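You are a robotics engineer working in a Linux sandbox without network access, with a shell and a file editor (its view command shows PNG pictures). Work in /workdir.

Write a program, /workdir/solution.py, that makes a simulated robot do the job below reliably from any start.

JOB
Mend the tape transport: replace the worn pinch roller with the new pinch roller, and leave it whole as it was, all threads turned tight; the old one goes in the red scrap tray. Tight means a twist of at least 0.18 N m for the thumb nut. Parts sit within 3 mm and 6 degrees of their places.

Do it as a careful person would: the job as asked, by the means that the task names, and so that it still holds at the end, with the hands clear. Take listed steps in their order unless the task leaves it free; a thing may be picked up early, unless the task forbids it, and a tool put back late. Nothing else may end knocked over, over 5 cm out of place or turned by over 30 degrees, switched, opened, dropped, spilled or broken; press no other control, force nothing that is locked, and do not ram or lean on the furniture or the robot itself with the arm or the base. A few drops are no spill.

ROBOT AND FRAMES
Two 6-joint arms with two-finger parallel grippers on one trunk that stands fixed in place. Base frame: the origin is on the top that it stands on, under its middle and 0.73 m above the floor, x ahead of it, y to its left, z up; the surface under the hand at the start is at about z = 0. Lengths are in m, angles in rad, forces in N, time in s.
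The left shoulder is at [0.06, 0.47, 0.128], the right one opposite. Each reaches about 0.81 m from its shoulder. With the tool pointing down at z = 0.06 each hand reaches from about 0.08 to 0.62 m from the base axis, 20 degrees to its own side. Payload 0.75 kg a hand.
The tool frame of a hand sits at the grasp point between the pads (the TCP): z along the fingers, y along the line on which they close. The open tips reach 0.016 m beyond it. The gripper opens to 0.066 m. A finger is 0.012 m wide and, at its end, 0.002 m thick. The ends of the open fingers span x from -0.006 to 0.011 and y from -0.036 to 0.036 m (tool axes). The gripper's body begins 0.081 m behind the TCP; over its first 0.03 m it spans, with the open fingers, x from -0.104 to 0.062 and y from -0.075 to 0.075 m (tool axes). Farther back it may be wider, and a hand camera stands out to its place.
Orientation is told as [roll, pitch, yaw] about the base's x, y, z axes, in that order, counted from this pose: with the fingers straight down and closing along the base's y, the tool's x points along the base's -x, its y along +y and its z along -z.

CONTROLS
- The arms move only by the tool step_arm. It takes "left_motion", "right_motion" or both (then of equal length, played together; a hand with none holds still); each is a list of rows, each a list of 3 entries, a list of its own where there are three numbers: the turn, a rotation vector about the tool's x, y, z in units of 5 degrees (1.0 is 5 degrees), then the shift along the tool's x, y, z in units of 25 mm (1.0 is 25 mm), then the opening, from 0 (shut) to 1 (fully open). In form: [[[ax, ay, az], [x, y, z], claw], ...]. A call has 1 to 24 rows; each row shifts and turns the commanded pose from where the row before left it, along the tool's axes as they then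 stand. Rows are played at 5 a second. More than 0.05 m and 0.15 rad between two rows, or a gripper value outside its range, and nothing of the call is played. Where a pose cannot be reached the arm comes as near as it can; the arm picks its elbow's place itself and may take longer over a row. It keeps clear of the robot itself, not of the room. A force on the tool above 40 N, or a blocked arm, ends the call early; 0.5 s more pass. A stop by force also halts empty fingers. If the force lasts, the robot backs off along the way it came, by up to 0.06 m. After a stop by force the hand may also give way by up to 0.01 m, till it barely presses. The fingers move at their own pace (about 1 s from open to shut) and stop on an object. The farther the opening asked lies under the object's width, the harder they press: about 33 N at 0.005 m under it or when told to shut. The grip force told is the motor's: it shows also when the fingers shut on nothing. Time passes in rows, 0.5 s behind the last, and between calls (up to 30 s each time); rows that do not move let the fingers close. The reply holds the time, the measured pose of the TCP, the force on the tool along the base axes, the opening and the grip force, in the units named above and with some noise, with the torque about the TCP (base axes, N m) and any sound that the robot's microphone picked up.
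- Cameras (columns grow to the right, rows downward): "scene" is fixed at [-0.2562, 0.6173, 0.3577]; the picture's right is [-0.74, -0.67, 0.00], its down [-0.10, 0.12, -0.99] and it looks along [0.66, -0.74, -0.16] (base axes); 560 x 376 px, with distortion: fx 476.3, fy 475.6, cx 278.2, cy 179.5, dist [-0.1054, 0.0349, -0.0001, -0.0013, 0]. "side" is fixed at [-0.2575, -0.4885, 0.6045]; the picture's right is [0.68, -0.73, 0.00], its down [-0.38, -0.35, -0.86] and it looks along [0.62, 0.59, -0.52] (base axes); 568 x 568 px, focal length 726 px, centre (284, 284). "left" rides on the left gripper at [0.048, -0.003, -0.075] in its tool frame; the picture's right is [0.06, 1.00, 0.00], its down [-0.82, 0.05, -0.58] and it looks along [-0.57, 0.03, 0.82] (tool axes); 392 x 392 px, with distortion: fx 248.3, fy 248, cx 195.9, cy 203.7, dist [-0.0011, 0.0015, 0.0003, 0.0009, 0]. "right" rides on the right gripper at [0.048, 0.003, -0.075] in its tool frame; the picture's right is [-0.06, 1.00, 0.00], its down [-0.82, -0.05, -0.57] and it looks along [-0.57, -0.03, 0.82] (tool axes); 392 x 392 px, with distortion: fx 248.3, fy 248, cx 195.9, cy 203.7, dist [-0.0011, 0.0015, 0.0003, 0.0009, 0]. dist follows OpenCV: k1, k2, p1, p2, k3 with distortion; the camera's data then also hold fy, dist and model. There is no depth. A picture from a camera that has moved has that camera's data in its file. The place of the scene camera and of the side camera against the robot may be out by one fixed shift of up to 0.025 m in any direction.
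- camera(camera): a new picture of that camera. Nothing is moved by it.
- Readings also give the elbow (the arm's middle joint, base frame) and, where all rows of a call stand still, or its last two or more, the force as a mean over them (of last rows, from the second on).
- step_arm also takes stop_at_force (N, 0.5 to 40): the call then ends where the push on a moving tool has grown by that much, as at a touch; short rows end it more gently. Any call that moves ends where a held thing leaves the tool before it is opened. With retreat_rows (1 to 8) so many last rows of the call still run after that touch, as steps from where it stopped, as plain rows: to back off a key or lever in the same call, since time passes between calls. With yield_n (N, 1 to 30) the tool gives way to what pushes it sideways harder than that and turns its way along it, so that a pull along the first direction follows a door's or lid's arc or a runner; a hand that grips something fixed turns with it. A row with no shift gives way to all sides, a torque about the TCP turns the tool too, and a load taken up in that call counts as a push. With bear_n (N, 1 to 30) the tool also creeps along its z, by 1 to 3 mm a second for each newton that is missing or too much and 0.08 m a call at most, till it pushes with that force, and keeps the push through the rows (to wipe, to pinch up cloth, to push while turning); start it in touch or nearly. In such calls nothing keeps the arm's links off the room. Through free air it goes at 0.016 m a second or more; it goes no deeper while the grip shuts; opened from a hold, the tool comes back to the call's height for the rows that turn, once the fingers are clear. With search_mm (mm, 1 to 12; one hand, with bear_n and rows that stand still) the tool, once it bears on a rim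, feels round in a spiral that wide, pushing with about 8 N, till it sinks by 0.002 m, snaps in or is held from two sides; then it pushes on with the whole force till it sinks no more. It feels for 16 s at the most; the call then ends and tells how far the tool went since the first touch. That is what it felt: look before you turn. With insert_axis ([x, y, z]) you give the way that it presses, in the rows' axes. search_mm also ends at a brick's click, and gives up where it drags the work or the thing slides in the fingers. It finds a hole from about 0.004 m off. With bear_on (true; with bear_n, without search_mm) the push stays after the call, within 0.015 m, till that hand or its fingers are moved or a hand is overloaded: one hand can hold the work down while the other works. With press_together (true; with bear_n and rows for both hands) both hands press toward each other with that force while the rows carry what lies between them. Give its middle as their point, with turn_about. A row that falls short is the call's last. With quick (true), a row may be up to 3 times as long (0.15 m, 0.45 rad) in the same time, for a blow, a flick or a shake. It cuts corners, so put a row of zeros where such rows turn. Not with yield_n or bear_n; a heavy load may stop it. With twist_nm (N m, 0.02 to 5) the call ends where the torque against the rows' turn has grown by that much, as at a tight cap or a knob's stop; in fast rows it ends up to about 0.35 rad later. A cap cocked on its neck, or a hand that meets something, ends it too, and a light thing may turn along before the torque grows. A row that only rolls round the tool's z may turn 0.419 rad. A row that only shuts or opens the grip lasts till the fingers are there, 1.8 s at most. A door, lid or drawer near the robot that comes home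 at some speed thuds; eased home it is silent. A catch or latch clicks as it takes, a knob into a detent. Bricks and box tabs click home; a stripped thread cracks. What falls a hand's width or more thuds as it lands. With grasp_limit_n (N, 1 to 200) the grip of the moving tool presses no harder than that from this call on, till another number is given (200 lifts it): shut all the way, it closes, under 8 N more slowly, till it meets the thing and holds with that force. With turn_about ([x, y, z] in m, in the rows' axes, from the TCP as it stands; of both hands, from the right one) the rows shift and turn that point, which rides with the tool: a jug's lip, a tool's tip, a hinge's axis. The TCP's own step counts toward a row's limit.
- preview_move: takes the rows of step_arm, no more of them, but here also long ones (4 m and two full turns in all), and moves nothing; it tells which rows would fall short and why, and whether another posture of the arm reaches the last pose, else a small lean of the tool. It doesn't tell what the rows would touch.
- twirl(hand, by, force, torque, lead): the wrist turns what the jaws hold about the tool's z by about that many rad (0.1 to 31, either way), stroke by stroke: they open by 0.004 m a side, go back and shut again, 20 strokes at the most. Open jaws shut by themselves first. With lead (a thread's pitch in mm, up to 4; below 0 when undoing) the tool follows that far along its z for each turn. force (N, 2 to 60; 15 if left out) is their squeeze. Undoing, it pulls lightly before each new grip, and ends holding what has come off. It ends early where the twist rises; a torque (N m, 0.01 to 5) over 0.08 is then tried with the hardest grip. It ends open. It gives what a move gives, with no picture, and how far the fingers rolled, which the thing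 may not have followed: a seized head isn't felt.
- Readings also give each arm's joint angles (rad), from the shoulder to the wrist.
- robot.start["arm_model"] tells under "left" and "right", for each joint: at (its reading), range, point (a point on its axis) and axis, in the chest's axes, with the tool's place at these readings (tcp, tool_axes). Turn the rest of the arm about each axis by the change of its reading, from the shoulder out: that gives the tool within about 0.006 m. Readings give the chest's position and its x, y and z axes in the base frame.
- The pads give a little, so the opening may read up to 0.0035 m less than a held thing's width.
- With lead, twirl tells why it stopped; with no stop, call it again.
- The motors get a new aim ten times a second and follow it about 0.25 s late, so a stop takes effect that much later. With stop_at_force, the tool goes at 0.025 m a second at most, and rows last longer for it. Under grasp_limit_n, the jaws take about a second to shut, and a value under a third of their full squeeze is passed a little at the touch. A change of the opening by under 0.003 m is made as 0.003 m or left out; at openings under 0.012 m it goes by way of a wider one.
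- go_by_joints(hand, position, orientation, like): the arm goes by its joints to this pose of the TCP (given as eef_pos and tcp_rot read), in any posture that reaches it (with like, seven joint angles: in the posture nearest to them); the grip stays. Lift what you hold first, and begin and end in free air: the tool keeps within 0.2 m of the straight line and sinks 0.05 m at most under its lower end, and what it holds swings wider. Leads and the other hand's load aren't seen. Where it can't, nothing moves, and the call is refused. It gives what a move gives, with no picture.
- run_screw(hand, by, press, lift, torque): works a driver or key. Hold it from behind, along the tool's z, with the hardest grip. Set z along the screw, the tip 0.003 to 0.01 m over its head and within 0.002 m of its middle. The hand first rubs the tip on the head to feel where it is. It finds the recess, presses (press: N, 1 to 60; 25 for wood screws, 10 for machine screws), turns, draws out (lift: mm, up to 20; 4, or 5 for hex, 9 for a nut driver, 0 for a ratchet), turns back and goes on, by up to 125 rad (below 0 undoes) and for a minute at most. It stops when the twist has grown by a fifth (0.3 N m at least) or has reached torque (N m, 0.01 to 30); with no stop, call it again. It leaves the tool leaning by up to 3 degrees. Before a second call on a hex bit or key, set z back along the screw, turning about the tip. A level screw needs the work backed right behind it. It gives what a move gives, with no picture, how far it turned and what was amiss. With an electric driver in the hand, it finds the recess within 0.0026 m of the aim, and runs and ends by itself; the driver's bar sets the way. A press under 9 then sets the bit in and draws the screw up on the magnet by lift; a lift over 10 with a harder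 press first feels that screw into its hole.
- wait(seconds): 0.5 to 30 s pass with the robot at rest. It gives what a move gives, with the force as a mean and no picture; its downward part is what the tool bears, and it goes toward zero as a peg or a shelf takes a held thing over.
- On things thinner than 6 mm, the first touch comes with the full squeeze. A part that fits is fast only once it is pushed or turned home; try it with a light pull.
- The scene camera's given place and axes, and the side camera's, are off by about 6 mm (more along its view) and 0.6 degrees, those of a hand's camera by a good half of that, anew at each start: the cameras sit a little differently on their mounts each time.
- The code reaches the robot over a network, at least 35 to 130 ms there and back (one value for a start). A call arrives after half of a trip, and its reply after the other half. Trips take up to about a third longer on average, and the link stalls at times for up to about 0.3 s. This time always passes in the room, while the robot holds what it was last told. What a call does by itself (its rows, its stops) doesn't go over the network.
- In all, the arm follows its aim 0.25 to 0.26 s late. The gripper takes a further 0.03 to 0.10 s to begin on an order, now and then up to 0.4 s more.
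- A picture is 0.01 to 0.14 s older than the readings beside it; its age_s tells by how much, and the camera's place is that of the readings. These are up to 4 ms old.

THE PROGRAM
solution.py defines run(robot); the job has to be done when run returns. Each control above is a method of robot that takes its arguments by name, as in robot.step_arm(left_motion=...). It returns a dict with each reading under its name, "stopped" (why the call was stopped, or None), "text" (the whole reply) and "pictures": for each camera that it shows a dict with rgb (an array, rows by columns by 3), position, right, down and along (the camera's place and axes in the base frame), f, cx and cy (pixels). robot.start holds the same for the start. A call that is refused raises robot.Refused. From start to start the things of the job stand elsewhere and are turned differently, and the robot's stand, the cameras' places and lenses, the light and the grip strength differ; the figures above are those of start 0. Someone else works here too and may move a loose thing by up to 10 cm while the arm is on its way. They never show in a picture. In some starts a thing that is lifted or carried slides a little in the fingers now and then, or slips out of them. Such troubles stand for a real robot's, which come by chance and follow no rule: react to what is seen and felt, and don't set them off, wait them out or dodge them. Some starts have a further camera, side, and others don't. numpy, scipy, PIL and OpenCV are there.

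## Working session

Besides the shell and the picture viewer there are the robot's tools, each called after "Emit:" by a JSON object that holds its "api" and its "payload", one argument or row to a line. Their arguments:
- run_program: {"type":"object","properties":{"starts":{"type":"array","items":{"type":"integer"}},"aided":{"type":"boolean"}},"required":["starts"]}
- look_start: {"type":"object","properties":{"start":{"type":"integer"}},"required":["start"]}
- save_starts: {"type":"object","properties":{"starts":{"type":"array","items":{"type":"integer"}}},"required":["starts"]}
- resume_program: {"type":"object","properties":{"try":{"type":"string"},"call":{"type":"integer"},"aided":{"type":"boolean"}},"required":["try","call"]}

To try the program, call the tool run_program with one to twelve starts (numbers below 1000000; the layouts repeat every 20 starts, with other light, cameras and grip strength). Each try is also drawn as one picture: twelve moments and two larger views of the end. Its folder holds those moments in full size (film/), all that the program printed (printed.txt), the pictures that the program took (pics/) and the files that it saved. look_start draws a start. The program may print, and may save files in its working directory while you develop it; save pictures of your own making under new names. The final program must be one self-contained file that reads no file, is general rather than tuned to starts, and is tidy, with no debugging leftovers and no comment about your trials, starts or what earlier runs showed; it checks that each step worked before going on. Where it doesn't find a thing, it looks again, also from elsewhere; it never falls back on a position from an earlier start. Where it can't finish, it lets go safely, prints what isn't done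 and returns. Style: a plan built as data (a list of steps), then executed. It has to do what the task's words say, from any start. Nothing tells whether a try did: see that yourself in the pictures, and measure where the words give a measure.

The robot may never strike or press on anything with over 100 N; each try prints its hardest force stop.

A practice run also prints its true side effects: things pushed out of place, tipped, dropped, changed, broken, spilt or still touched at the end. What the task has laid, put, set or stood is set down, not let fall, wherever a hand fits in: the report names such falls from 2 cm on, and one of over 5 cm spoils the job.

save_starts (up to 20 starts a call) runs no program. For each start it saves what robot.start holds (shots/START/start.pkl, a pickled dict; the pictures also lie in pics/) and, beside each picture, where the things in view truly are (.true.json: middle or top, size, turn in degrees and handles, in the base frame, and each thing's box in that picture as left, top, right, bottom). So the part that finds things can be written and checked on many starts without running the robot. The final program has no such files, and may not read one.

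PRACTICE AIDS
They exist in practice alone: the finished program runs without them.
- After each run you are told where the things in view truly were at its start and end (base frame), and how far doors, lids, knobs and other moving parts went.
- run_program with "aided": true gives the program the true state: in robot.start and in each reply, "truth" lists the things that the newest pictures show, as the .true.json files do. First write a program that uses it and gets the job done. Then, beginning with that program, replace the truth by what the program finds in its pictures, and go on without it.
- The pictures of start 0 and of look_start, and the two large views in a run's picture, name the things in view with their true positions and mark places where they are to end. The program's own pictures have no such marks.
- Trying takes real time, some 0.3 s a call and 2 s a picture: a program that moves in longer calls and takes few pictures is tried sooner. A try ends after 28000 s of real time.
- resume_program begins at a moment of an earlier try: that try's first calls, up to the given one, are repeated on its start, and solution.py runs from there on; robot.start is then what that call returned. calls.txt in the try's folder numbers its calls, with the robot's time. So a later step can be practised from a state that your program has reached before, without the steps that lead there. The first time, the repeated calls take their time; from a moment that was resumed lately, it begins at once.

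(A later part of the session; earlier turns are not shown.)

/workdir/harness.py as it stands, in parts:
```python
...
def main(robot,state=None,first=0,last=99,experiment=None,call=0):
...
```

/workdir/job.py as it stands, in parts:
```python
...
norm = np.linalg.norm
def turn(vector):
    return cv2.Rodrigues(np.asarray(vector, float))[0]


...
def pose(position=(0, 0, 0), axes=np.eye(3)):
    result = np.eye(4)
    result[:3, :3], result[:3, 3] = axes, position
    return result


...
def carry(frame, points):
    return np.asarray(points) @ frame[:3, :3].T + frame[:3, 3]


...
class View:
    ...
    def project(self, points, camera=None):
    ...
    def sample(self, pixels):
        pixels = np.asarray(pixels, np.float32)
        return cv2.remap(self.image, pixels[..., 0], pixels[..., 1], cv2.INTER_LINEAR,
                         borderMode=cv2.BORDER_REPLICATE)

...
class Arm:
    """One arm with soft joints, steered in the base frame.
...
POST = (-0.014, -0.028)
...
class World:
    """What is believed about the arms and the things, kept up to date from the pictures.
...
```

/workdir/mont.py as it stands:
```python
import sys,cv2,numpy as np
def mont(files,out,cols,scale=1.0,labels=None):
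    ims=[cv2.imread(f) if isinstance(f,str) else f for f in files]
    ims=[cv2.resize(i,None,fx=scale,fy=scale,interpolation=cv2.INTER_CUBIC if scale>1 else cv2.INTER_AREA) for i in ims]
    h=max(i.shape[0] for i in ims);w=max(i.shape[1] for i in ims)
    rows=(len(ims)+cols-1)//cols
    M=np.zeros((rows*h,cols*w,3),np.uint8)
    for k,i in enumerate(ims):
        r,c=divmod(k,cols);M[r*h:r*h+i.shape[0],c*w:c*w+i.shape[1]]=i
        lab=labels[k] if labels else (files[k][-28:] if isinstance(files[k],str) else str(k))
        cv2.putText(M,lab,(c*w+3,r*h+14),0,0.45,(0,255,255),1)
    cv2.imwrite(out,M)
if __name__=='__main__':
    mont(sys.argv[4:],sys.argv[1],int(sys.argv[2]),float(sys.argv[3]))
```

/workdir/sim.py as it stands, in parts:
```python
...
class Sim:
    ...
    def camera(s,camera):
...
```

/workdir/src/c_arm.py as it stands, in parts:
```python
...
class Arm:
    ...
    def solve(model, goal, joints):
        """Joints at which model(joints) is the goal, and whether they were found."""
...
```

```bash
cd /workdir; cut -c1-175 runs/012_start0/log.txt
```

```text
c201 t316  look l sup 0.93 b35 d510/552 WIDE  tool [-59.6 105.  246.4] w0.90 deck [-2.8  0.7] 1.8 (332 92 foot 9 yaw -88 tilt 0)
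c203 t319  look l sup 0.95 b25 d387/410   tool [-57.8  -2.3 193. ] w1.04 deck [-3.3  1.1] 1.8 (332 92 foot 9 yaw -88 tilt 0)
c203 t319  === STEP 11 pull_off worn roller cap
c203 t319  surround L worn roller 0.003
c205 t321   look l sup 0.96 b14 d162/169   tool [-11.4 -28.9  89. ] w0.97 deck [-3.3  1. ] 1.7 (332 92 foot 9 yaw -88 tilt 0)
c209 t325   look l sup 0.86 b14 d113/133   tool [-12.7 -25.5  66.1] w0.97 deck [-3.3  1.1] 1.8 (332 92 foot 9 yaw -88 tilt 0)
c214 t329  close_on L worn roller
c215 t330    touch True tool [-11.7 -27.5  65.9] Fz 4
c215 t330   gripped 32.8 force 33.2
c216 t331  touch True tool [-13.1 -27.   66.5] Fz 10
c217 t332  touch True tool [-14.1 -26.8  66.5] Fz 12
c218 t333  touch True tool [-14.1 -26.8  66.6] Fz 13
c219 t334   !! heard: pop
c219 t334  touch True tool [-12.9 -27.9  71.1] Fz 10
c220 t335  touch True tool [-12.7 -27.8  73.8] Fz 9
c221 t336  touch True tool [-12.6 -27.4  81.6] Fz 11
c222 t337  touch True tool [-12.5 -27.3  82.1] Fz 6
c222 t337  lift L worn roller True
c224 t339   look l sup 0.89 b10 d66/75   tool [-10.  -25.6 100.6] w0.98 deck [-4.5  1.7] 1.2 (330 93 foot 9 yaw -89 tilt 0)
c224 t339   held worn roller True sup 0.97/32 local [ 1.8  0.2 18. ] tilt 4.6 at [-11.7 -25.4  82.5] 4.7 open 32.8 (318 67 foot 83 yaw -88 tilt 0)
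c224 t339  park L worn roller .
c224 t339   set_down L worn roller .
c226 t344    look l sup 0.90 b27 d68/78   tool [-119.3  -91.6   42.8] w1.14 deck [-4.5  1.6] 1.2 (330 93 foot 9 yaw -89 tilt 0)
c226 t344    held worn roller True sup 0.88/34 local [ 1.8 -0.  15.4] tilt 14.3 at [-122.2  -91.8   27.5] 10.3 open 32.8 (211 -1 foot 24 yaw -91 tilt 4)
c229 t347     !! stopped in row 1 (left hand): the force on the tool passed its limit at 40 N (the readings are from after the stop); the commanded pose is now the measured on
c230 t350    touch True tool [-127.5  -99.6   48.6] Fz -27
c230 t350    let_go L worn roller board
c231 t351     touch True tool [-129.  -100.4   46.7] Fz -3
c233 t353    look l sup 0.88 b38 d81/98   tool [-128.2  -99.1   78.7] w1.13 deck [-4.1  1.7] 1.2 (331 93 foot 9 yaw -89 tilt 0)
c233 t353    accept worn roller True [(0.95, 56)] [200.4 -12.1   9.4] (198 -12 foot 9 yaw -88 tilt 0)
c233 t353  spot L cap
c235 t355   look l sup 0.91 b49 d228/243   tool [-135.4 -101.9  100.1] w1.24 deck [-4.6  1.7] 1.0 (331 93 foot 9 yaw -89 tilt 0)
c235 t355   accept cap True [(0.8, 41)] [198.8 -11.6  25.6] (194 -12 foot 25 yaw -88 tilt 0)
c235 t355  === STEP 12 put_on new roller
c235 t355  bring new roller .
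c235 t355   spot R new roller
c238 t361    look r sup 1.00 b32 d0/0 WIDE  tool [ -84.3 -286.6   86.8] w-0.96 deck [-4.6  1.8] 1.0 (331 93 foot 9 yaw -89 tilt 0)
c238 t361    accept new roller True [(0.88, 83)] [ 250.8 -204.9   10.1] (246 -205 foot 9 yaw -21 tilt 0)
c238 t361   take R new roller
c238 t361    surround R new roller 0.003
c240 t363     look r sup 1.00 b25 d0/0   tool [ -83.4 -297.    52.3] w-0.93 deck [-4.6  1.8] 1.0 (331 93 foot 9 yaw -89 tilt 0)
c240 t363     accept new roller True [(0.87, 82)] [ 251.8 -204.9   11.2] (246 -205 foot 9 yaw -21 tilt 0)
c244 t367     look r sup 1.00 b23 d0/0   tool [ -79.8 -295.    29.8] w-0.93 deck [-4.6  1.8] 1.0 (331 93 foot 9 yaw -89 tilt 0)
c247 t369    close_on R new roller
c248 t370      touch True tool [ -80.8 -294.6   29.7] Fz 6
c248 t370     gripped 32.3 force 33.4
c248 t370    lift R new roller False
c250 t372     look r sup 1.00 b21 d0/0   tool [ -79.9 -294.7   54.9] w-0.94 deck [-4.6  1.8] 1.0 (331 93 foot 9 yaw -89 tilt 0)
c250 t372     held new roller True sup 0.96/67 local [ 2.9 -0.1 19.1] tilt 0.4 at [ -82.7 -294.8   35.8] 0.2 open 32.3 (247 -205 foot 34 yaw -21 tilt 0)
c250 t372   park R new roller .
c250 t372    set_down R new roller .
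c253 t380     look r sup 0.84 b18 d31/34   tool [-126.7  -29.6   35.1] w-1.30 deck [-5.3  1.9] 1.0 (331 93 foot 9 yaw -89 tilt 0)
c253 t380     held new roller True sup 0.81/68 local [ 2.9 -0.2 19. ] tilt 0.3 at [-129.1  -29.9   16. ] 1.4 open 32.3 (201 61 foot 15 yaw -21 tilt 1)
c257 t384     touch True tool [-119.3  -29.1   29. ] Fz -11
c257 t384     let_go R new roller board
c258 t385      touch True tool [-117.6  -29.5   28.3] Fz -6
c260 t387     look r sup 0.83 b29 d115/144   tool [-117.   -30.5   59.3] w-1.27 deck [-5.4  2. ] 1.1 (331 93 foot 9 yaw -89 tilt 0)
c260 t387     accept new roller True [(0.91, 86)] [212.4  61.    8.9] (209 61 foot 9 yaw -21 tilt 0)
c260 t387   spot L new roller
c263 t397    look l sup 0.87 b56 d199/236   tool [-123.   -28.5   82. ] w1.17 deck [-5.2  1.9] 1.1 (331 93 foot 9 yaw -89 tilt 0)
c263 t397    accept new roller True [(0.89, 84)] [212.4  61.3   9. ] (209 61 foot 9 yaw -21 tilt 0)
c263 t397   take L new roller
c263 t397    surround L new roller 0.003
c265 t398     look l sup 0.85 b27 d60/75   tool [-117.9  -30.3   49.5] w1.15 deck [-5.2  1.9] 1.1 (331 93 foot 9 yaw -89 tilt 0)
c265 t398     accept new roller True [(0.84, 69)] [212.3  61.1   9. ] (209 61 foot 9 yaw -21 tilt 0)
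c268 t401     look l sup 0.80 b13 d31/33   tool [-120.2  -29.5   27.2] w1.16 deck [-5.5  1.9] 1.1 (331 93 foot 9 yaw -89 tilt 0)
c269 t402    close_on L new roller
c270 t403      touch True tool [-119.3  -28.8   26.6] Fz -7
c270 t403     gripped 32.3 force 32.6
c270 t403    lift L new roller False
c272 t406     look l sup 0.77 b18 d28/34   tool [-119.4  -26.1   48.2] w1.16 deck [-5.4  2. ] 1.2 (331 93 foot 9 yaw -89 tilt 0)
c272 t406     held new roller True sup 0.86/65 local [ 1.9  0.2 17.3] tilt 1.2 at [-121.3  -25.6   30.9] 1.6 open 32.3 (209 65 foot 31 yaw -21 tilt 1)
c272 t406  enter L new roller 0.007
c274 t411   look l sup 0.89 b9 d79/90   tool [-13.  -29.7 108.5] w0.95 deck [-5.2  1.9] 1.2 (331 93 foot 9 yaw -89 tilt 0)
c274 t411   held new roller True sup 0.94/65 local [ 2.1  0.2 17.2] tilt 0.7 at [-15.3 -29.8  91.3] 0.8 open 32.3 (316 63 foot 91 yaw -20 tilt 1)
c276 t413   look l sup 0.98 b10 d41/42   tool [-11.8 -28.8  91.6] w0.96 deck [-5.2  1.9] 1.1 (331 93 foot 9 yaw -89 tilt 0)
c276 t413   held new roller True sup 0.94/65 local [ 2.   0.2 17.2] tilt 0.9 at [-14.  -28.8  74.5] 0.1 open 32.3 (317 64 foot 74 yaw -19 tilt 1)
c282 t420   touch True tool [-10.7 -29.   84.7] Fz -8
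c283 t420   look l sup 0.95 b10 d31/33   tool [-11.1 -28.9  84.5] w0.96 deck [-5.2  1.9] 1.1 (331 93 foot 9 yaw -89 tilt 0)
c283 t420   held new roller True sup 0.95/65 local [ 2.   0.2 17.2] tilt 1.0 at [-13.2 -28.9  67.3] 0.7 open 32.3 (318 64 foot 67 yaw -19 tilt 0)
c284 t422  touch True tool [-10.3 -29.5  82.2] Fz -22
c284 t422  let_go L new roller tape transport
c285 t424   touch True tool [-10.2 -29.1  80.9] Fz -4
c286 t425  check_seated L new roller 0.0025
c287 t425   look l sup 0.93 b13 d121/131   tool [-10.4 -28.7 117.5] w0.96 deck [-5.   1.6] 1.1 (331 93 foot 9 yaw -89 tilt 0)
c287 t425   gap new roller 0.1 sup 0.90/94 (317 64 foot 48 yaw -21 tilt 0)
c287 t425  === STEP 13 put_on cap
c287 t425  bring cap .
c287 t425   spot L cap
c289 t429    look l sup 0.90 b48 d232/246   tool [-135.7 -103.9  101.5] w1.25 deck [-5.3  1.7] 0.9 (331 93 foot 9 yaw -89 tilt 0)
c289 t429    accept cap True [(0.9, 46)] [197.4 -11.9  25.7] (194 -12 foot 25 yaw -88 tilt 0)
c289 t429   take L cap
c289 t429    surround L cap 0.0025
c291 t431     look l sup 0.81 b16 d127/142   tool [-133.3 -100.1   60.3] w1.49 deck [-5.6  1.7] 1.0 (331 93 foot 9 yaw -89 tilt 0)
c291 t431     accept cap True [(1.0, 38)] [197.7 -12.1  25.4] (194 -12 foot 25 yaw -88 tilt 0)
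c294 t433     look l sup 0.92 b24 d82/85   tool [-134.8 -100.    44.3] w1.50 deck [-5.7  1.6] 0.9 (331 93 foot 9 yaw -89 tilt 0)
c299 t438    close_on L cap
c300 t439      touch True tool [-135.1 -103.2   44.9] Fz 5
c300 t439     gripped 22.6 force 32.8
c300 t439    lift L cap False
c302 t441     look l sup 0.80 b18 d105/119   tool [-135.9 -101.9   68.9] w1.50 deck [-5.7  1.8] 1.0 (331 93 foot 9 yaw -89 tilt 0)
c302 t441     held cap True sup 0.97/32 local [ 1.2  0.2 22.5] tilt 1.0 at [-136.9 -102.1   46.4] 0.6 open 22.6 (194 -12 foot 49 yaw -89 tilt 0)
c302 t441  enter L cap 0.006
c304 t446   look l sup 0.91 b7 d94/104   tool [-13.8 -27.6 113.7] w0.95 deck [-5.6  1.8] 1.0 (331 93 foot 9 yaw -89 tilt 0)
c304 t446   held cap True sup 0.94/31 local [ 1.3  0.3 22. ] tilt 1.0 at [-15.1 -28.1  91.8] 1.1 open 22.6 (315 65 foot 93 yaw -104 tilt 1)
c306 t448   look l sup 0.95 b7 d49/52   tool [-14.9 -28.1  97.6] w0.96 deck [-5.5  1.9] 1.0 (331 93 foot 9 yaw -89 tilt 0)
c306 t448   held cap True sup 0.97/31 local [ 1.6  0.3 21. ] tilt 1.1 at [-16.6 -28.1  76.6] 0.5 open 22.6 (314 64 foot 77 yaw -104 tilt 0)
c312 t452   look l sup 1.00 b7 d45/45   tool [-11.8 -28.   94.5] w0.96 deck [-5.4  1.8] 1.0 (331 93 foot 9 yaw -89 tilt 0)
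c312 t452   held cap True sup 0.97/31 local [ 1.7  0.3 20.8] tilt 1.1 at [-13.5 -28.   73.8] 0.4 open 22.6 (317 65 foot 74 yaw -103 tilt 0)
c318 t459   touch True tool [-10.8 -31.6  91.6] Fz -14
c319 t459   look l sup 0.93 b6 d37/40   tool [-10.6 -31.6  91.2] w0.95 deck [-5.4  1.8] 1.0 (331 93 foot 9 yaw -89 tilt 0)
c319 t459   held cap True sup 0.97/31 local [ 1.7  0.3 20.9] tilt 1.1 at [-12.3 -31.8  70.3] 0.8 open 22.6 (318 61 foot 71 yaw -104 tilt 1)
c321 t460   look l sup 0.86 b6 d59/70   tool [ -8.3 -34.1 102.1] w0.94 deck [-5.3  1.8] 1.0 (331 93 foot 9 yaw -89 tilt 0)
c321 t460   held cap True sup 0.90/31 local [ 1.7  0.4 20.8] tilt 1.1 at [-10.  -34.5  81.3] 1.1 open 22.6 (321 58 foot 82 yaw -104 tilt 1)
c323 t462   look l sup 1.00 b7 d52/52   tool [-12.4 -27.8  97.9] w0.94 deck [-5.2  1.8] 1.0 (331 93 foot 9 yaw -89 tilt 0)
c323 t462   held cap True sup 1.00/31 local [ 1.7  0.4 20.8] tilt 1.1 at [-14.2 -27.9  77.1] 0.4 open 22.6 (317 65 foot 77 yaw -104 tilt 1)
c324 t465   touch True tool [-12.1 -27.9  90.4] Fz -6
c325 t465   look l sup 0.96 b7 d36/38   tool [-12.2 -27.8  89.7] w0.95 deck [-5.2  1.9] 1.0 (331 93 foot 9 yaw -89 tilt 0)
c325 t465   held cap True sup 1.00/31 local [ 1.6  0.4 20.9] tilt 1.1 at [-14.  -28.   68.8] 0.5 open 22.6 (317 65 foot 69 yaw -103 tilt 1)
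c326 t466  touch True tool [-11.5 -28.4  89. ] Fz -5
c326 t466  let_go L cap tape transport
c327 t468   touch True tool [-12.  -28.4  88.8] Fz -2
c328 t469  check_seated L cap 0.008
c329 t469   look l sup 0.91 b11 d141/156   tool [-12.7 -27.6 126. ] w0.95 deck [-5.1  1.9] 1.1 (331 93 foot 9 yaw -89 tilt 0)
c329 t469   gap cap 0.9 sup 0.94/51 (317 64 foot 66 yaw -103 tilt 0)
c329 t469  === STEP 14 push_home cap
c329 t469  press L cap 30
c331 t471   look l sup 0.89 b0 d106/119   tool [ -9.2 -29.7 121.3] w0.97 deck [-5.1  2. ] 1.0 (331 93 foot 9 yaw -89 tilt 0)
c333 t472   look l sup 0.90 b0 d54/60   tool [-10.5 -27.6 103.1] w0.96 deck [-5.1  1.9] 1.0 (331 93 foot 9 yaw -89 tilt 0)
c334 t474   touch True tool [-10.1 -27.5  97.1] Fz -12
c335 t475   touch True tool [-11.  -25.9  93.9] Fz -13
c336 t476   touch True tool [-10.9 -26.2  93.8] Fz -17
c337 t478    !! heard: snap
c337 t478   touch True tool [-11.  -25.6  92.8] Fz -23
c338 t479   touch True tool [-11.  -25.6  92.9] Fz -30
c339 t481  check_seated L cap 0.0015
c340 t481   look l sup 0.89 b13 d159/180   tool [-12.  -23.4 129.7] w0.96 deck [-5.1  2. ] 1.1 (331 93 foot 9 yaw -89 tilt 0)
c340 t481   gap cap -0.2 sup 0.82/51 (317 64 foot 65 yaw -104 tilt 0)
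c340 t481  === STEP 15 scrap worn roller
c340 t481  bring worn roller .
c340 t481   spot R worn roller
c343 t488    look r sup 0.91 b50 d213/233   tool [-131.4 -103.1   85. ] w-1.25 deck [-5.4  2.1] 1.0 (331 93 foot 9 yaw -89 tilt 0)
c343 t488    accept worn roller True [(0.97, 91)] [202.6  -9.8   9.3] (197 -10 foot 9 yaw -90 tilt 0)
c343 t488   take R worn roller
c343 t488    surround R worn roller 0.003
c345 t492     look r sup 0.96 b30 d46/49   tool [-138.1  -95.    48.4] w0.31 deck [-5.4  2.2] 1.0 (331 93 foot 9 yaw -89 tilt 0)
c345 t492     accept worn roller True [(0.89, 84)] [203.3 -10.    9. ] (197 -10 foot 9 yaw -90 tilt 0)
c349 t496     look r sup 0.97 b25 d32/34   tool [-133.5  -97.1   29.9] w0.32 deck [-5.5  2.3] 1.0 (331 93 foot 9 yaw -89 tilt 0)
c354 t500    close_on R worn roller
c355 t501      touch True tool [-133.3  -97.9   26.6] Fz 4
c355 t501     gripped 32.8 force 33.1
c355 t501    lift R worn roller False
c357 t503     look r sup 0.93 b25 d31/35   tool [-133.2  -99.9   46.6] w0.32 deck [-5.5  2.3] 0.9 (331 93 foot 9 yaw -89 tilt 0)
c357 t503     held worn roller True sup 0.87/68 local [ 3.3 -0.1 18.6] tilt 0.4 at [-133.2 -103.2   28.1] 0.2 open 32.8 (199 -12 foot 29 yaw -90 tilt 1)
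c359 t509  look r sup 0.95 b9 d11/12   tool [  77.8 -270.5  174.8] w-0.66 deck [-5.4  1.8] 0.9 (331 93 foot 9 yaw -89 tilt 0)
c359 t509  held worn roller True sup 1.00/68 local [ 3.4 -0.1 18.4] tilt 0.3 at [  74.2 -270.2  156.4] 1.1 open 32.8 (409 -177 foot 157 yaw 180 tilt 1)
c359 t509  accept scrap tray True [(0.94, 73)] [ 436.4 -173.5    9.2] (430 -175 foot 9 yaw -90 tilt 0)
c359 t509  set_down R worn roller . scrap tray
c361 t511   look r sup 1.00 b10 d0/0   tool [ 101.8 -267.8   62.4] w-0.65 deck [-5.4  1.8] 0.9 (331 93 foot 9 yaw -89 tilt 0)
c361 t511   held worn roller True sup 0.97/67 local [ 2.2 -0.1 19.4] tilt 2.7 at [  99.7 -267.8   43. ] 2.9 open 32.8 (433 -174 foot 45 yaw 179 tilt 0)
c361 t511   accept scrap tray True [(0.96, 49)] [ 437.2 -173.4    9.3] (430 -175 foot 9 yaw -90 tilt 0)
c367 t518   touch True tool [ 100.9 -266.2   31.4] Fz -9
c367 t518   let_go R worn roller board
c368 t519    touch True tool [ 100.8 -266.4   29. ] Fz -5
c370 t521   look r sup 1.00 b14 d0/0   tool [ 100.4 -267.3   61.1] w-0.64 deck [-5.4  1.8] 0.9 (331 93 foot 9 yaw -89 tilt 0)
c370 t521   accept worn roller True [(1.0, 92)] [ 437.1 -172.6   12.9] (431 -173 foot 13 yaw 180 tilt 0)
```

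```bash
cd /workdir; cat > replay.py <<'EOF'
"""feeds a logged run through the code that made it. from replay import *; go(run, state, first, last, call)"""
import sys,os,pickle,importlib.util,numpy as np
def entries(run):
    f=open('/workdir/runs/%s/log.pkl'%run,'rb');out=[]
    while True:
        try: out.append(pickle.load(f))
        except EOFError: return out
def use(run):
    spec=importlib.util.spec_from_file_location('job','/workdir/runs/%s/job_used.py'%run);m=importlib.util.module_from_spec(spec);sys.modules['job']=m;spec.loader.exec_module(m);return m
class End(BaseException): pass
class Replay:
    class Refused(Exception): pass
    def __init__(s,run): s.E=entries(run);s.start=s.E[0][2];s.i=0
    def __getattr__(s,n):
        if n.startswith('__'): raise AttributeError(n)
        def f(**k):
            s.i+=1
            if s.i>=len(s.E): raise End()
            assert s.E[s.i][0]==n,(s.i,n,s.E[s.i][0]);s.args=k;return s.E[s.i][2]
        return f
def go(run,*a,**k):
    import harness;os.makedirs('/tmp/rp',exist_ok=True);os.chdir('/tmp/rp')
    try: harness.main(Replay(run),*a,**k)
    except End: pass
    os.chdir('/workdir')
EOF
cat > /tmp/an.py <<'EOF'
import sys; sys.path.insert(0,'/workdir')
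from replay import *
job=use('012_start0');from job import *
import harness
old=Arm.play;C={}
def play(self,track,touching=False,**k):
    R=self.robot.robot;i0=R.i;q0=self.joints.copy();s0=self.strain.copy()
    r=old(self,track,touching,**k)
    for e in R.E[i0+1:R.i+1]:
        if self.side in C:
            for tr,sh,cl in e[1][self.side+'_motion']: C[self.side]=C[self.side]@pose(np.array(sh)*.025,turn(np.radians(np.array(tr)*5)))
        if e[2]['stopped']: C[self.side]=self.told
    T=[t for t in track if not np.isscalar(t)]
    if self.side in C and T:
        st=self.solve(self.forward,C[self.side],self.joints)[0]-self.joints
        f=lambda v:' '.join('%6.1f'%x for x in np.clip(v*1e3,-999,999)[:5])
        print('c%d %s n%2d way'%(self.robot.n,'T' if touching else ' ',len(track)),f(T[-1]-q0),'| miss',f(self.joints-T[-1]),'| strain',f(st),'| belief',f(self.strain))
    return r
Arm.play=play
go('012_start0','bare',11,16,None,199)
EOF
export OMP_NUM_THREADS=1; python3 /tmp/an.py
```

```text
c229   n 1 way  -16.8   24.6    0.0    0.0    1.7 | miss   16.4  -22.2   -6.2    4.0    4.4 | strain    0.0    0.0    0.0    0.0    0.0 | belief    0.0    0.0    0.0    0.0    0.0
c230 T n 8 way  -20.8   52.9    7.1    3.2  -21.1 | miss   23.8  -47.2  -14.2   -4.1    2.5 | strain  -26.7   61.7   21.2    7.1   -7.5 | belief  -26.7   61.7   21.2    7.1   -7.5
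c231 T n 2 way    0.0    0.0    0.0    0.0    0.0 | miss    2.9   -2.1   10.2    2.1  -15.5 | strain   -5.9   16.6   -3.2    0.9   10.5 | belief   -5.9   16.6   -3.2    0.9   10.5
c232   n 5 way   -0.1  -40.7  -67.1   -6.1  104.7 | miss   -0.7   13.6    3.8   -5.2   -5.3 | strain   -2.3  -28.1  -10.8    2.2   10.3 | belief   -2.3  -14.5   -7.0   -3.0    5.0
c234   n 6 way  103.9  -42.1   -8.8 -228.1    3.0 | miss   -1.2   -1.9   -8.0    2.1   10.3 | strain    4.5  -26.3   -3.5   -1.1   -0.0 | belief    3.0  -14.5   -7.0   -3.0    5.0
c236   n17 way -700.0 -893.9  687.4    0.8  206.6 | miss  -21.6  -24.2   14.4   23.0   -4.2 | strain   11.6   -5.6    3.6  -12.3    4.8 | belief   -3.0  -14.5    7.0   -3.0    5.0
c262   n17 way  647.6  709.3 -313.4  -21.0 -383.1 | miss    3.0    6.4    2.2   -6.3   -3.1 | strain    0.2   22.1   -1.7    0.4    1.1 | belief    3.0   14.5    7.0   -3.0   -5.0
c264   n 3 way  -10.2   43.5   45.6    6.8  -95.7 | miss   -2.7    9.0  -12.4    2.9    7.5 | strain   -2.8   12.6   11.2    3.5   -6.3 | belief   -3.0   14.5    7.0    3.0   -5.0
c266   n 1 way    2.1    0.0    0.0    0.0    6.8 | miss   -1.9    0.1   -0.0   -0.4    0.8 | strain    5.0   11.8   11.2    4.0    2.9 | belief    3.0   13.6    7.0    3.0    5.0
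c267   n 6 way    3.8   24.7   39.6   -3.4  -78.0 | miss    3.2   -3.3    6.8   -1.3   -9.9 | strain    2.0   16.1    4.3   -0.7    2.8 | belief    3.0   14.5    7.0   -3.0   -5.0
c269   n 1 way   -2.3    0.0    0.0    0.0   -0.1 | miss    0.3   -0.2   -0.3    0.9    0.2 | strain   -4.4   15.1    4.0   -0.8    3.9 | belief   -3.0   13.5    6.7   -3.0   -3.9
c271   n 8 way   -0.1  -38.7  -30.4   -0.0   69.1 | miss   -1.9    6.3    1.0   -2.7    8.5 | strain   -2.2  -18.3  -12.0    2.9    4.7 | belief   -0.6  -14.5   -7.0    0.7    5.0
c273   n20 way -218.9   91.8 -348.1   24.1  248.9 | miss    1.4   -6.8   -3.3    5.0   -1.3 | strain   -4.8   19.2    3.1    1.9   -2.7 | belief   -3.0   14.5    7.0    3.0   -5.0
c275   n 7 way    1.2   14.9   27.2  -12.2  -34.8 | miss   -1.0    3.6   -2.2    5.4   -1.9 | strain    0.6   15.5    5.4   -9.4   -0.7 | belief    2.5   14.5    7.0   -3.0   -5.0
c277   n 1 way   -0.8   -2.8    0.0    0.0    3.4 | miss   -1.3    1.3    2.2   -0.2    0.6 | strain   -2.3  -14.6    1.6   -9.2    8.8 | belief   -3.0  -14.5    3.5   -2.7    5.0
c278   n 1 way    1.1   -2.5    0.0    0.0   -2.6 | miss    1.0    2.2    0.5   -3.6    2.3 | strain    2.1  -16.7    1.1   -5.7   -2.5 | belief    3.0  -14.5    3.1    0.9   -5.0
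c279   n 1 way    0.6    0.0    0.0    0.0   -3.5 | miss   -0.3    0.1   -0.5   -0.1    4.0 | strain    2.4  -16.8    1.6   -5.6   -6.4 | belief    3.0  -14.5    3.5    1.0   -5.0
c280   n 1 way    0.4    0.0    0.0    0.0   -3.4 | miss   -0.3    0.5   -1.4   -0.3   -4.0 | strain    2.8  -17.3    3.0   -5.4   -2.4 | belief    3.0  -14.5    4.9    1.2   -5.0
c281   n 1 way    0.4    0.0    0.0    0.0    4.9 | miss   -0.7    0.3   -1.9   -1.3    1.9 | strain    3.4  -17.6    4.8   -4.0    2.2 | belief    3.0  -14.5    6.8    2.5    5.0
c282 T n 8 way   -0.5    9.1   19.9    4.4  -28.3 | miss    1.4   -4.4   -1.5   -5.4   -3.6 | strain   -0.9   15.9    6.1    1.9   -3.9 | belief   -1.0   18.9    8.5    8.4   -1.4
c284 T n 8 way   -1.9   25.7   30.9    6.1  -46.3 | miss   -2.0  -33.1  -10.3    2.6   14.6 | strain   -1.0   44.7   14.7   -6.1  -22.0 | belief   -0.8   47.6   17.3    0.4  -19.6
c285 T n 2 way    0.0    0.0    0.0    0.0    0.0 | miss   -0.4   -1.5    7.0   -0.4   -8.2 | strain   -0.3   13.0   -2.3   -5.8    0.6 | belief   -0.4   16.0   -0.0    0.9    3.2
c286   n 5 way   -0.1  -32.6  -83.1   -0.7  115.7 | miss   -0.6    5.4    3.2   -0.8   -5.1 | strain    0.8  -23.4  -11.5   -7.3    6.9 | belief   -0.1  -14.5   -7.0   -0.5    5.0
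c288   n14 way  301.4   88.4  -80.5  -19.3   15.2 | miss    5.3   -2.5  -13.1  -12.0    7.5 | strain   -1.6   11.3   14.1   -0.0   -9.7 | belief    3.0   14.5    7.0   -3.0   -5.0
c290   n 7 way   -6.9   31.6   84.6   12.8 -110.2 | miss   -4.3   -2.2    4.1    2.9   -2.3 | strain   -3.0   14.1    9.1    3.1   -7.1 | belief   -3.0   14.5    7.0    3.0   -5.0
c292   n 1 way    3.1    0.0    0.0    0.0   -4.5 | miss    0.5    0.1    6.9    0.5   -7.3 | strain    2.6   14.1    0.5    2.6    0.2 | belief    3.0   14.4   -1.5    2.4   -5.0
c293   n 3 way    1.8   22.1   11.9   -5.1  -29.3 | miss   -0.5   -1.6   -1.0   -0.5    8.6 | strain    3.0   15.5   10.6   -2.3   -8.6 | belief    3.0   14.5    7.0   -3.0   -5.0
c295   n 1 way    0.1    0.0    0.0    0.0   -7.1 | miss   -0.7    3.1    0.0   -5.6   -0.3 | strain    2.7   12.2    9.2    3.6   -8.3 | belief    2.7   11.2    5.6    2.9   -5.0
c296   n 1 way    2.5   -2.0    0.0    0.0   -0.8 | miss   -0.7    1.8    5.6    1.6   -7.8 | strain    3.8  -12.8    3.6    1.8   -0.5 | belief    3.0  -13.7    0.0    1.2   -5.0
c297   n 1 way    0.4   -4.6    0.0    0.0    0.8 | miss    0.2    3.5    8.8   -0.4   -3.3 | strain    3.5  -16.9   -5.3    2.2    9.0 | belief    2.8  -14.5   -7.0    1.7    5.0
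c298   n 1 way    0.0   -8.0    0.0    0.0   -6.6 | miss    0.2    7.6   -0.3   -0.1    7.4 | strain    3.3  -24.4   -5.1    2.2   -5.7 | belief    2.6  -14.5   -6.7    1.7   -5.0
c299   n 1 way   -0.2   -7.5    0.0    0.0   -7.0 | miss    2.0    0.1   -4.8   -2.7   -2.1 | strain    0.7  -24.5   -0.3    4.9   -3.6 | belief   -0.1  -14.5   -1.9    3.0   -5.0
c301   n 8 way   -0.1  -27.3  -39.6   -0.0   66.9 | miss   -0.2    1.4   -0.1   -0.3    7.8 | strain    0.5  -25.8   -5.6    1.9   -1.2 | belief   -0.2  -14.5   -7.0   -0.0    5.0
c303   n20 way -296.8 -100.9   32.6   15.1   66.1 | miss   -5.1  -14.1    9.3   11.1  -11.3 | strain    2.9   16.6    2.5   -1.4   -1.3 | belief   -3.0   14.5    7.0    3.0   -5.0
c305   n 7 way    1.6   27.5    8.4   -7.9  -18.8 | miss    4.2   -3.4    5.4   -2.6   -3.1 | strain    3.7   19.9   -2.8   -4.7    1.8 | belief   -2.0   14.5    7.0   -3.0   -5.0
c307   n 1 way   -4.1    0.0    0.0    0.0   -4.7 | miss    3.9    5.9   -1.3   -0.5    5.6 | strain   -1.2   14.0   -2.9   -3.0   -3.8 | belief   -3.0    8.6    6.9   -1.2   -5.0
c308   n 1 way   -3.7    0.0    0.0    0.0   -5.4 | miss    1.1    2.5   -1.8   -0.9   -4.4 | strain   -2.3   11.5   -1.0   -2.1    0.6 | belief   -3.0    6.1    7.0   -0.3   -5.0
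c309   n 1 way   -1.0   -4.3    0.0    0.0    6.1 | miss   -0.4    3.3    2.1    0.9    5.3 | strain   -1.8   -8.4   -3.3   -3.0    3.4 | belief   -2.6  -13.9    4.9   -1.2    5.0
c310   n 1 way   -0.1   -4.5    0.0    0.0   -6.4 | miss   -1.5    4.8   -1.2    1.0    2.5 | strain   -0.3  -13.6   -2.0   -4.1   -6.4 | belief   -1.1  -14.5    6.0   -2.3   -5.0
c311   n 1 way    0.9   -4.1    0.0    0.0   -1.6 | miss   -0.2    3.7   -0.4   -1.5   -2.6 | strain    2.4  -17.3   -1.6   -2.7   -3.9 | belief    1.6  -14.5    6.4   -0.8   -5.0
c313   n 1 way    0.8   -3.8    0.0    0.0    2.3 | miss   -1.1    1.8    0.8    1.1   -2.8 | strain    4.7  -19.1   -2.7   -3.8    8.9 | belief    3.0  -14.5    5.3   -2.0    5.0
c314   n 1 way    0.7    0.0    0.0    0.0    1.2 | miss   -0.4    0.3   -1.7    1.7   10.0 | strain    5.0  -19.5   -1.0   -5.5   -1.1 | belief    3.0  -14.5    7.0   -3.0    5.0
c315   n 1 way   -0.3    0.0    0.0    0.0   -6.9 | miss    0.6   -0.5    0.4    1.1   -3.2 | strain    3.2  -19.0   -1.4   -6.7   -6.0 | belief    1.2  -14.0    6.6   -3.0   -5.0
c316   n 1 way   -1.0    0.0    0.0    0.0    1.9 | miss   -0.9    0.6   -2.1   -0.0   -0.4 | strain    1.1  -19.6    0.7   -6.5    1.7 | belief   -0.9  -14.5    7.0   -3.0    2.7
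c317   n 1 way    0.7    0.0    0.0    0.0    2.9 | miss   -0.4   -2.1    1.9   -2.8    6.4 | strain    3.4  -17.5   -1.1   -3.8   -3.2 | belief    1.3  -12.4    5.1   -0.2    5.0
c318 T n 8 way   -0.9   12.4   13.0    6.2  -28.8 | miss    1.2   -1.5  -14.3    0.9    1.1 | strain   -0.7   11.6   13.4   -1.5  -13.5 | belief   -2.6   16.0   21.3    2.1   -6.1
c320   n 3 way   -0.1   -9.0  -21.6   -0.2   30.6 | miss   -2.9    7.7  -13.7    2.8   -0.4 | strain    2.7  -27.6    0.9   -5.6   -3.0 | belief    0.6  -14.5   -7.0   -2.0    5.0
c322   n 6 way    0.1   -7.8   30.8   -0.8   -3.9 | miss   -0.2   -6.5    6.7    0.3   -7.7 | strain    3.0  -20.7    7.7   -6.4   -5.1 | belief    0.9  -14.5    7.0   -2.9   -5.0
c324 T n 8 way    0.4   16.4   11.1   -1.1  -20.0 | miss   -0.4  -11.3    6.4    0.4   -6.0 | strain    3.7   19.5    1.4   -6.8    0.9 | belief    1.9   25.8    0.6   -3.4    1.0
c326 T n 3 way    0.5   12.1   -0.2   -0.7   -3.2 | miss   -0.8  -11.9    2.3   -0.1   -4.3 | strain    4.8   20.2   -3.1   -6.3   -0.9 | belief    3.0   26.4   -3.8   -2.9   -0.7
c327 T n 2 way    0.0    0.0    0.0    0.0    0.0 | miss    1.3    0.4    0.0   -1.2    1.2 | strain    3.5    7.9   -3.1   -5.2   -2.1 | belief    1.7   14.1   -3.8   -1.7   -1.9
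c328   n 5 way   -0.2  -29.9  -87.3   -0.6  117.2 | miss   -0.8    5.9   -1.8    1.8    6.4 | strain    3.8  -26.6   -4.6   -7.6   -1.5 | belief    1.4  -14.5   -7.0   -3.0    5.0
c330   n 2 way    2.9   20.5   -2.4  -17.2   -6.8 | miss    0.2  -10.9   -0.4    0.1   -9.4 | strain    4.8   13.9   -5.1   -7.5   -1.5 | belief    3.0   14.5   -7.0   -3.0   -5.0
c332   n 3 way   -0.7   17.0   24.7    0.6  -23.6 | miss    1.0    3.7    0.9   -1.6    0.1 | strain    0.1    9.9    8.5   -2.6   -1.9 | belief   -1.5   14.5    7.0    1.9   -5.0
c334 T n 7 way   -0.7    5.1   20.0    1.2  -30.5 | miss    0.0   -0.3   -7.6   -1.0   12.7 | strain   -0.8   10.1   16.3   -0.9  -14.7 | belief   -2.4   14.8   14.6    3.7  -17.7
c335 T n 3 way   -0.0   -0.0    6.8    1.0  -11.7 | miss   -0.4   -2.8    8.8   -0.6    0.2 | strain   -0.5   28.8   11.6   -0.9   -2.2 | belief   -1.9   33.6    9.8    3.6   -5.2
c336 T n 3 way    0.5    5.5   -2.4    0.6   -9.3 | miss    0.0   -6.2    3.8   -1.3    6.0 | strain    1.6   45.9   12.4   -0.2   -8.2 | belief    0.3   50.8   10.3    4.3  -11.0
c337 T n 3 way   -0.0    6.3   -3.6    1.3   -6.2 | miss   -1.2   -6.5    7.5    0.4    3.8 | strain    2.6   59.8   18.5   -1.8   -6.1 | belief    1.4   64.8   16.2    2.6   -8.8
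c338 T n 3 way    1.2    7.4   -5.5   -0.4   -6.6 | miss   -1.4   -8.1    6.3    1.0    5.7 | strain    5.6   72.2   27.5   -4.8   -8.1 | belief    4.4   77.3   25.0   -0.4  -10.8
c339   n 7 way   -0.2  -27.3  -90.8   -0.2  118.1 | miss    0.2    0.7    9.0   -2.5    0.0 | strain    3.7  -19.1  -15.8   -2.9    8.7 | belief    1.6  -14.5   -7.0    1.6    5.0
c341   n12 way -402.2 -803.5  637.3   -1.2  155.5 | miss  -19.0  -20.1   -2.7    9.6    4.3 | strain   19.7   -1.6    6.1  -11.1    0.7 | belief   -3.0  -14.5    7.0   -3.0    5.0
DONE
```

```bash
cd /workdir; cat > pic.py <<'EOF'
"python3 pic.py RUN first_call cols scale crop(x0,y0,x1,y1 or -) calls..."
import sys,cv2,numpy as np
from replay import entries
from mont import mont
run,first,cols,k,crop=sys.argv[1],int(sys.argv[2]),int(sys.argv[3]),float(sys.argv[4]),sys.argv[5]
E=entries(run);ims=[];lab=[]
for c in sys.argv[6:]:
    i=int(c)-first
    while E[i][0]!='camera': i-=1
    im=E[i][2]['pictures'][E[i][1]['camera']]['rgb'][::-1,::-1,::-1]
    if crop!='-': x0,y0,x1,y1=map(int,crop.split(','));im=im[y0:y1,x0:x1]
    ims.append(np.uint8(255*(im/255.)**.75));lab.append(str(i+first))
mont(ims,'v/a.png',cols,k,lab)
EOF
python3 pic.py 012_start0 199 3 1.3 - 224 226 235 274 283 319
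```

```text
(no output)
```

View /workdir/v/a.png

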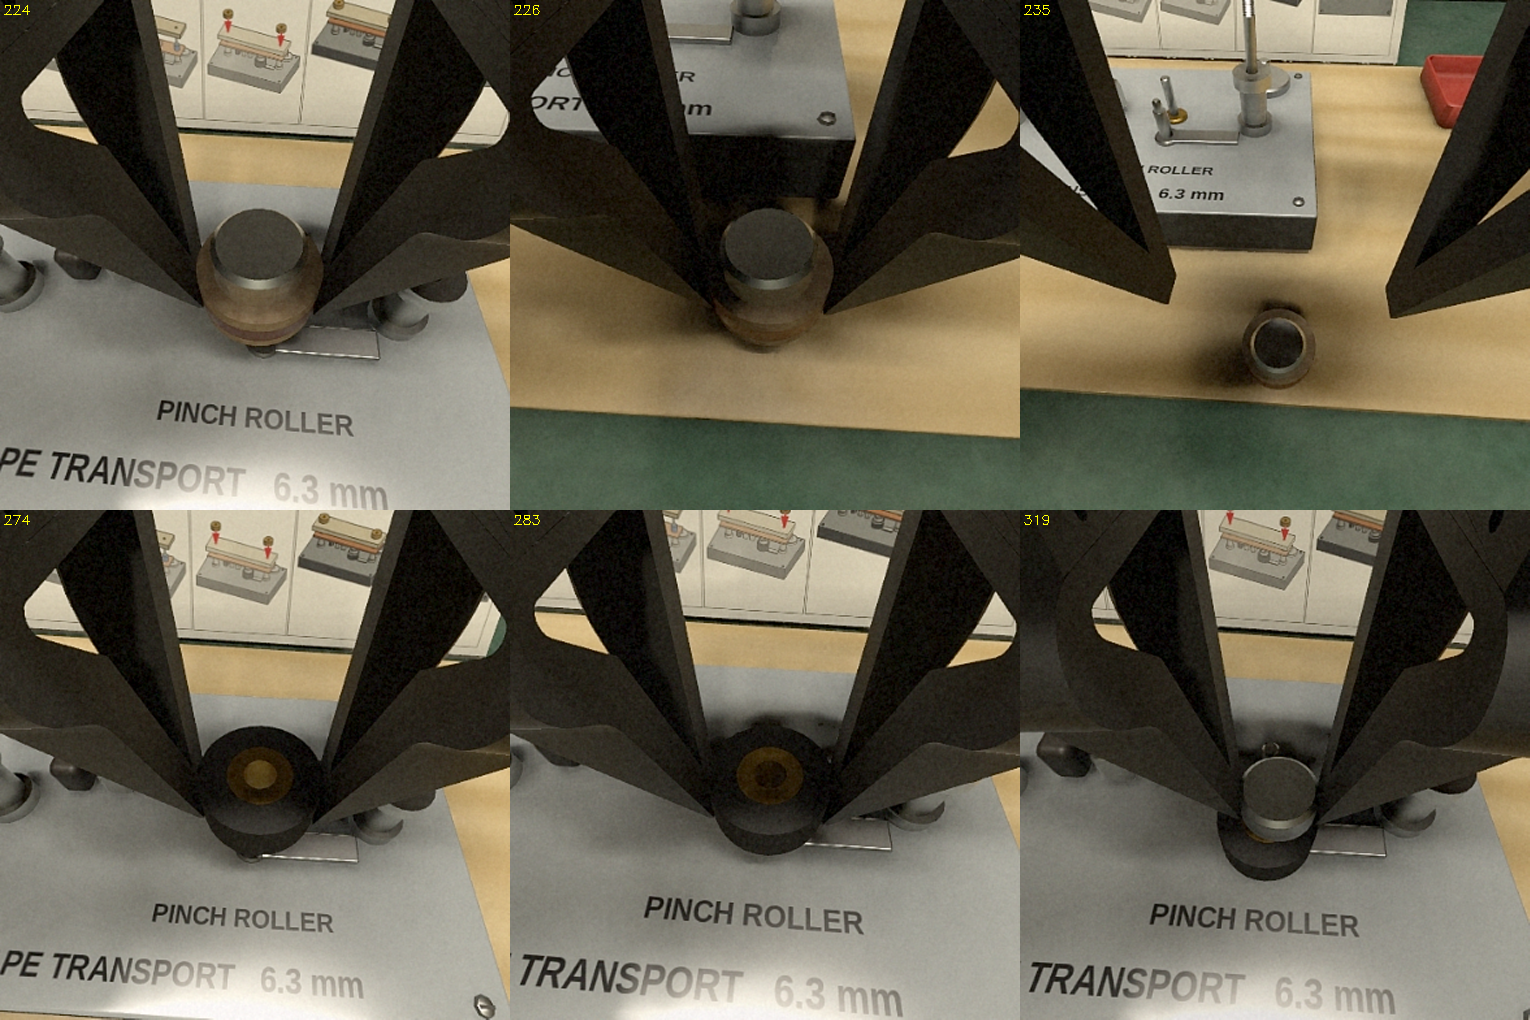

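```bash
cd /workdir; cat > /tmp/an.py <<'EOF'
import sys; sys.path.insert(0,'/workdir')
from replay import *
job=use('012_start0');from job import *
import harness
from mont import mont
old=World.look;ims=[]
def look(self,arm):
    v=old(self,arm)
    if arm.robot.n in(233,235,260,263):
        D=self.deck.frame;eye=v.camera[:3,3];p=carry(D,(*POST,0));u=np.cross((0,0,1),p-eye);u/=norm(u)
        s=np.arange(-.012,.012,.0001);z=np.arange(.08,.04,-.0001)
        P=p+s[None,:,None]*u+z[:,None,None]*np.array([0,0,1]);im=v.sample(v.project(P))
        im=np.uint8(255*(np.clip(im,0,255)/255)**.7)[...,::-1].copy()
        for zz in range(45,80,5): y=int((80-zz)*10);cv2.line(im,(0,y),(25,y),(0,255,255),1);cv2.putText(im,str(zz),(27,y+4),0,.4,(0,255,255))
        for xx in(-4,-3,0,3,4): cv2.line(im,(120+xx*10,0),(120+xx*10,20),(0,255,255),1)
        ims.append(im)
    return v
World.look=look
go('012_start0','bare',11,13,None,199)
mont(ims,'v/a.png',4,1.5)
EOF
export OMP_NUM_THREADS=1; python3 /tmp/an.py
```

```text
DONE
```

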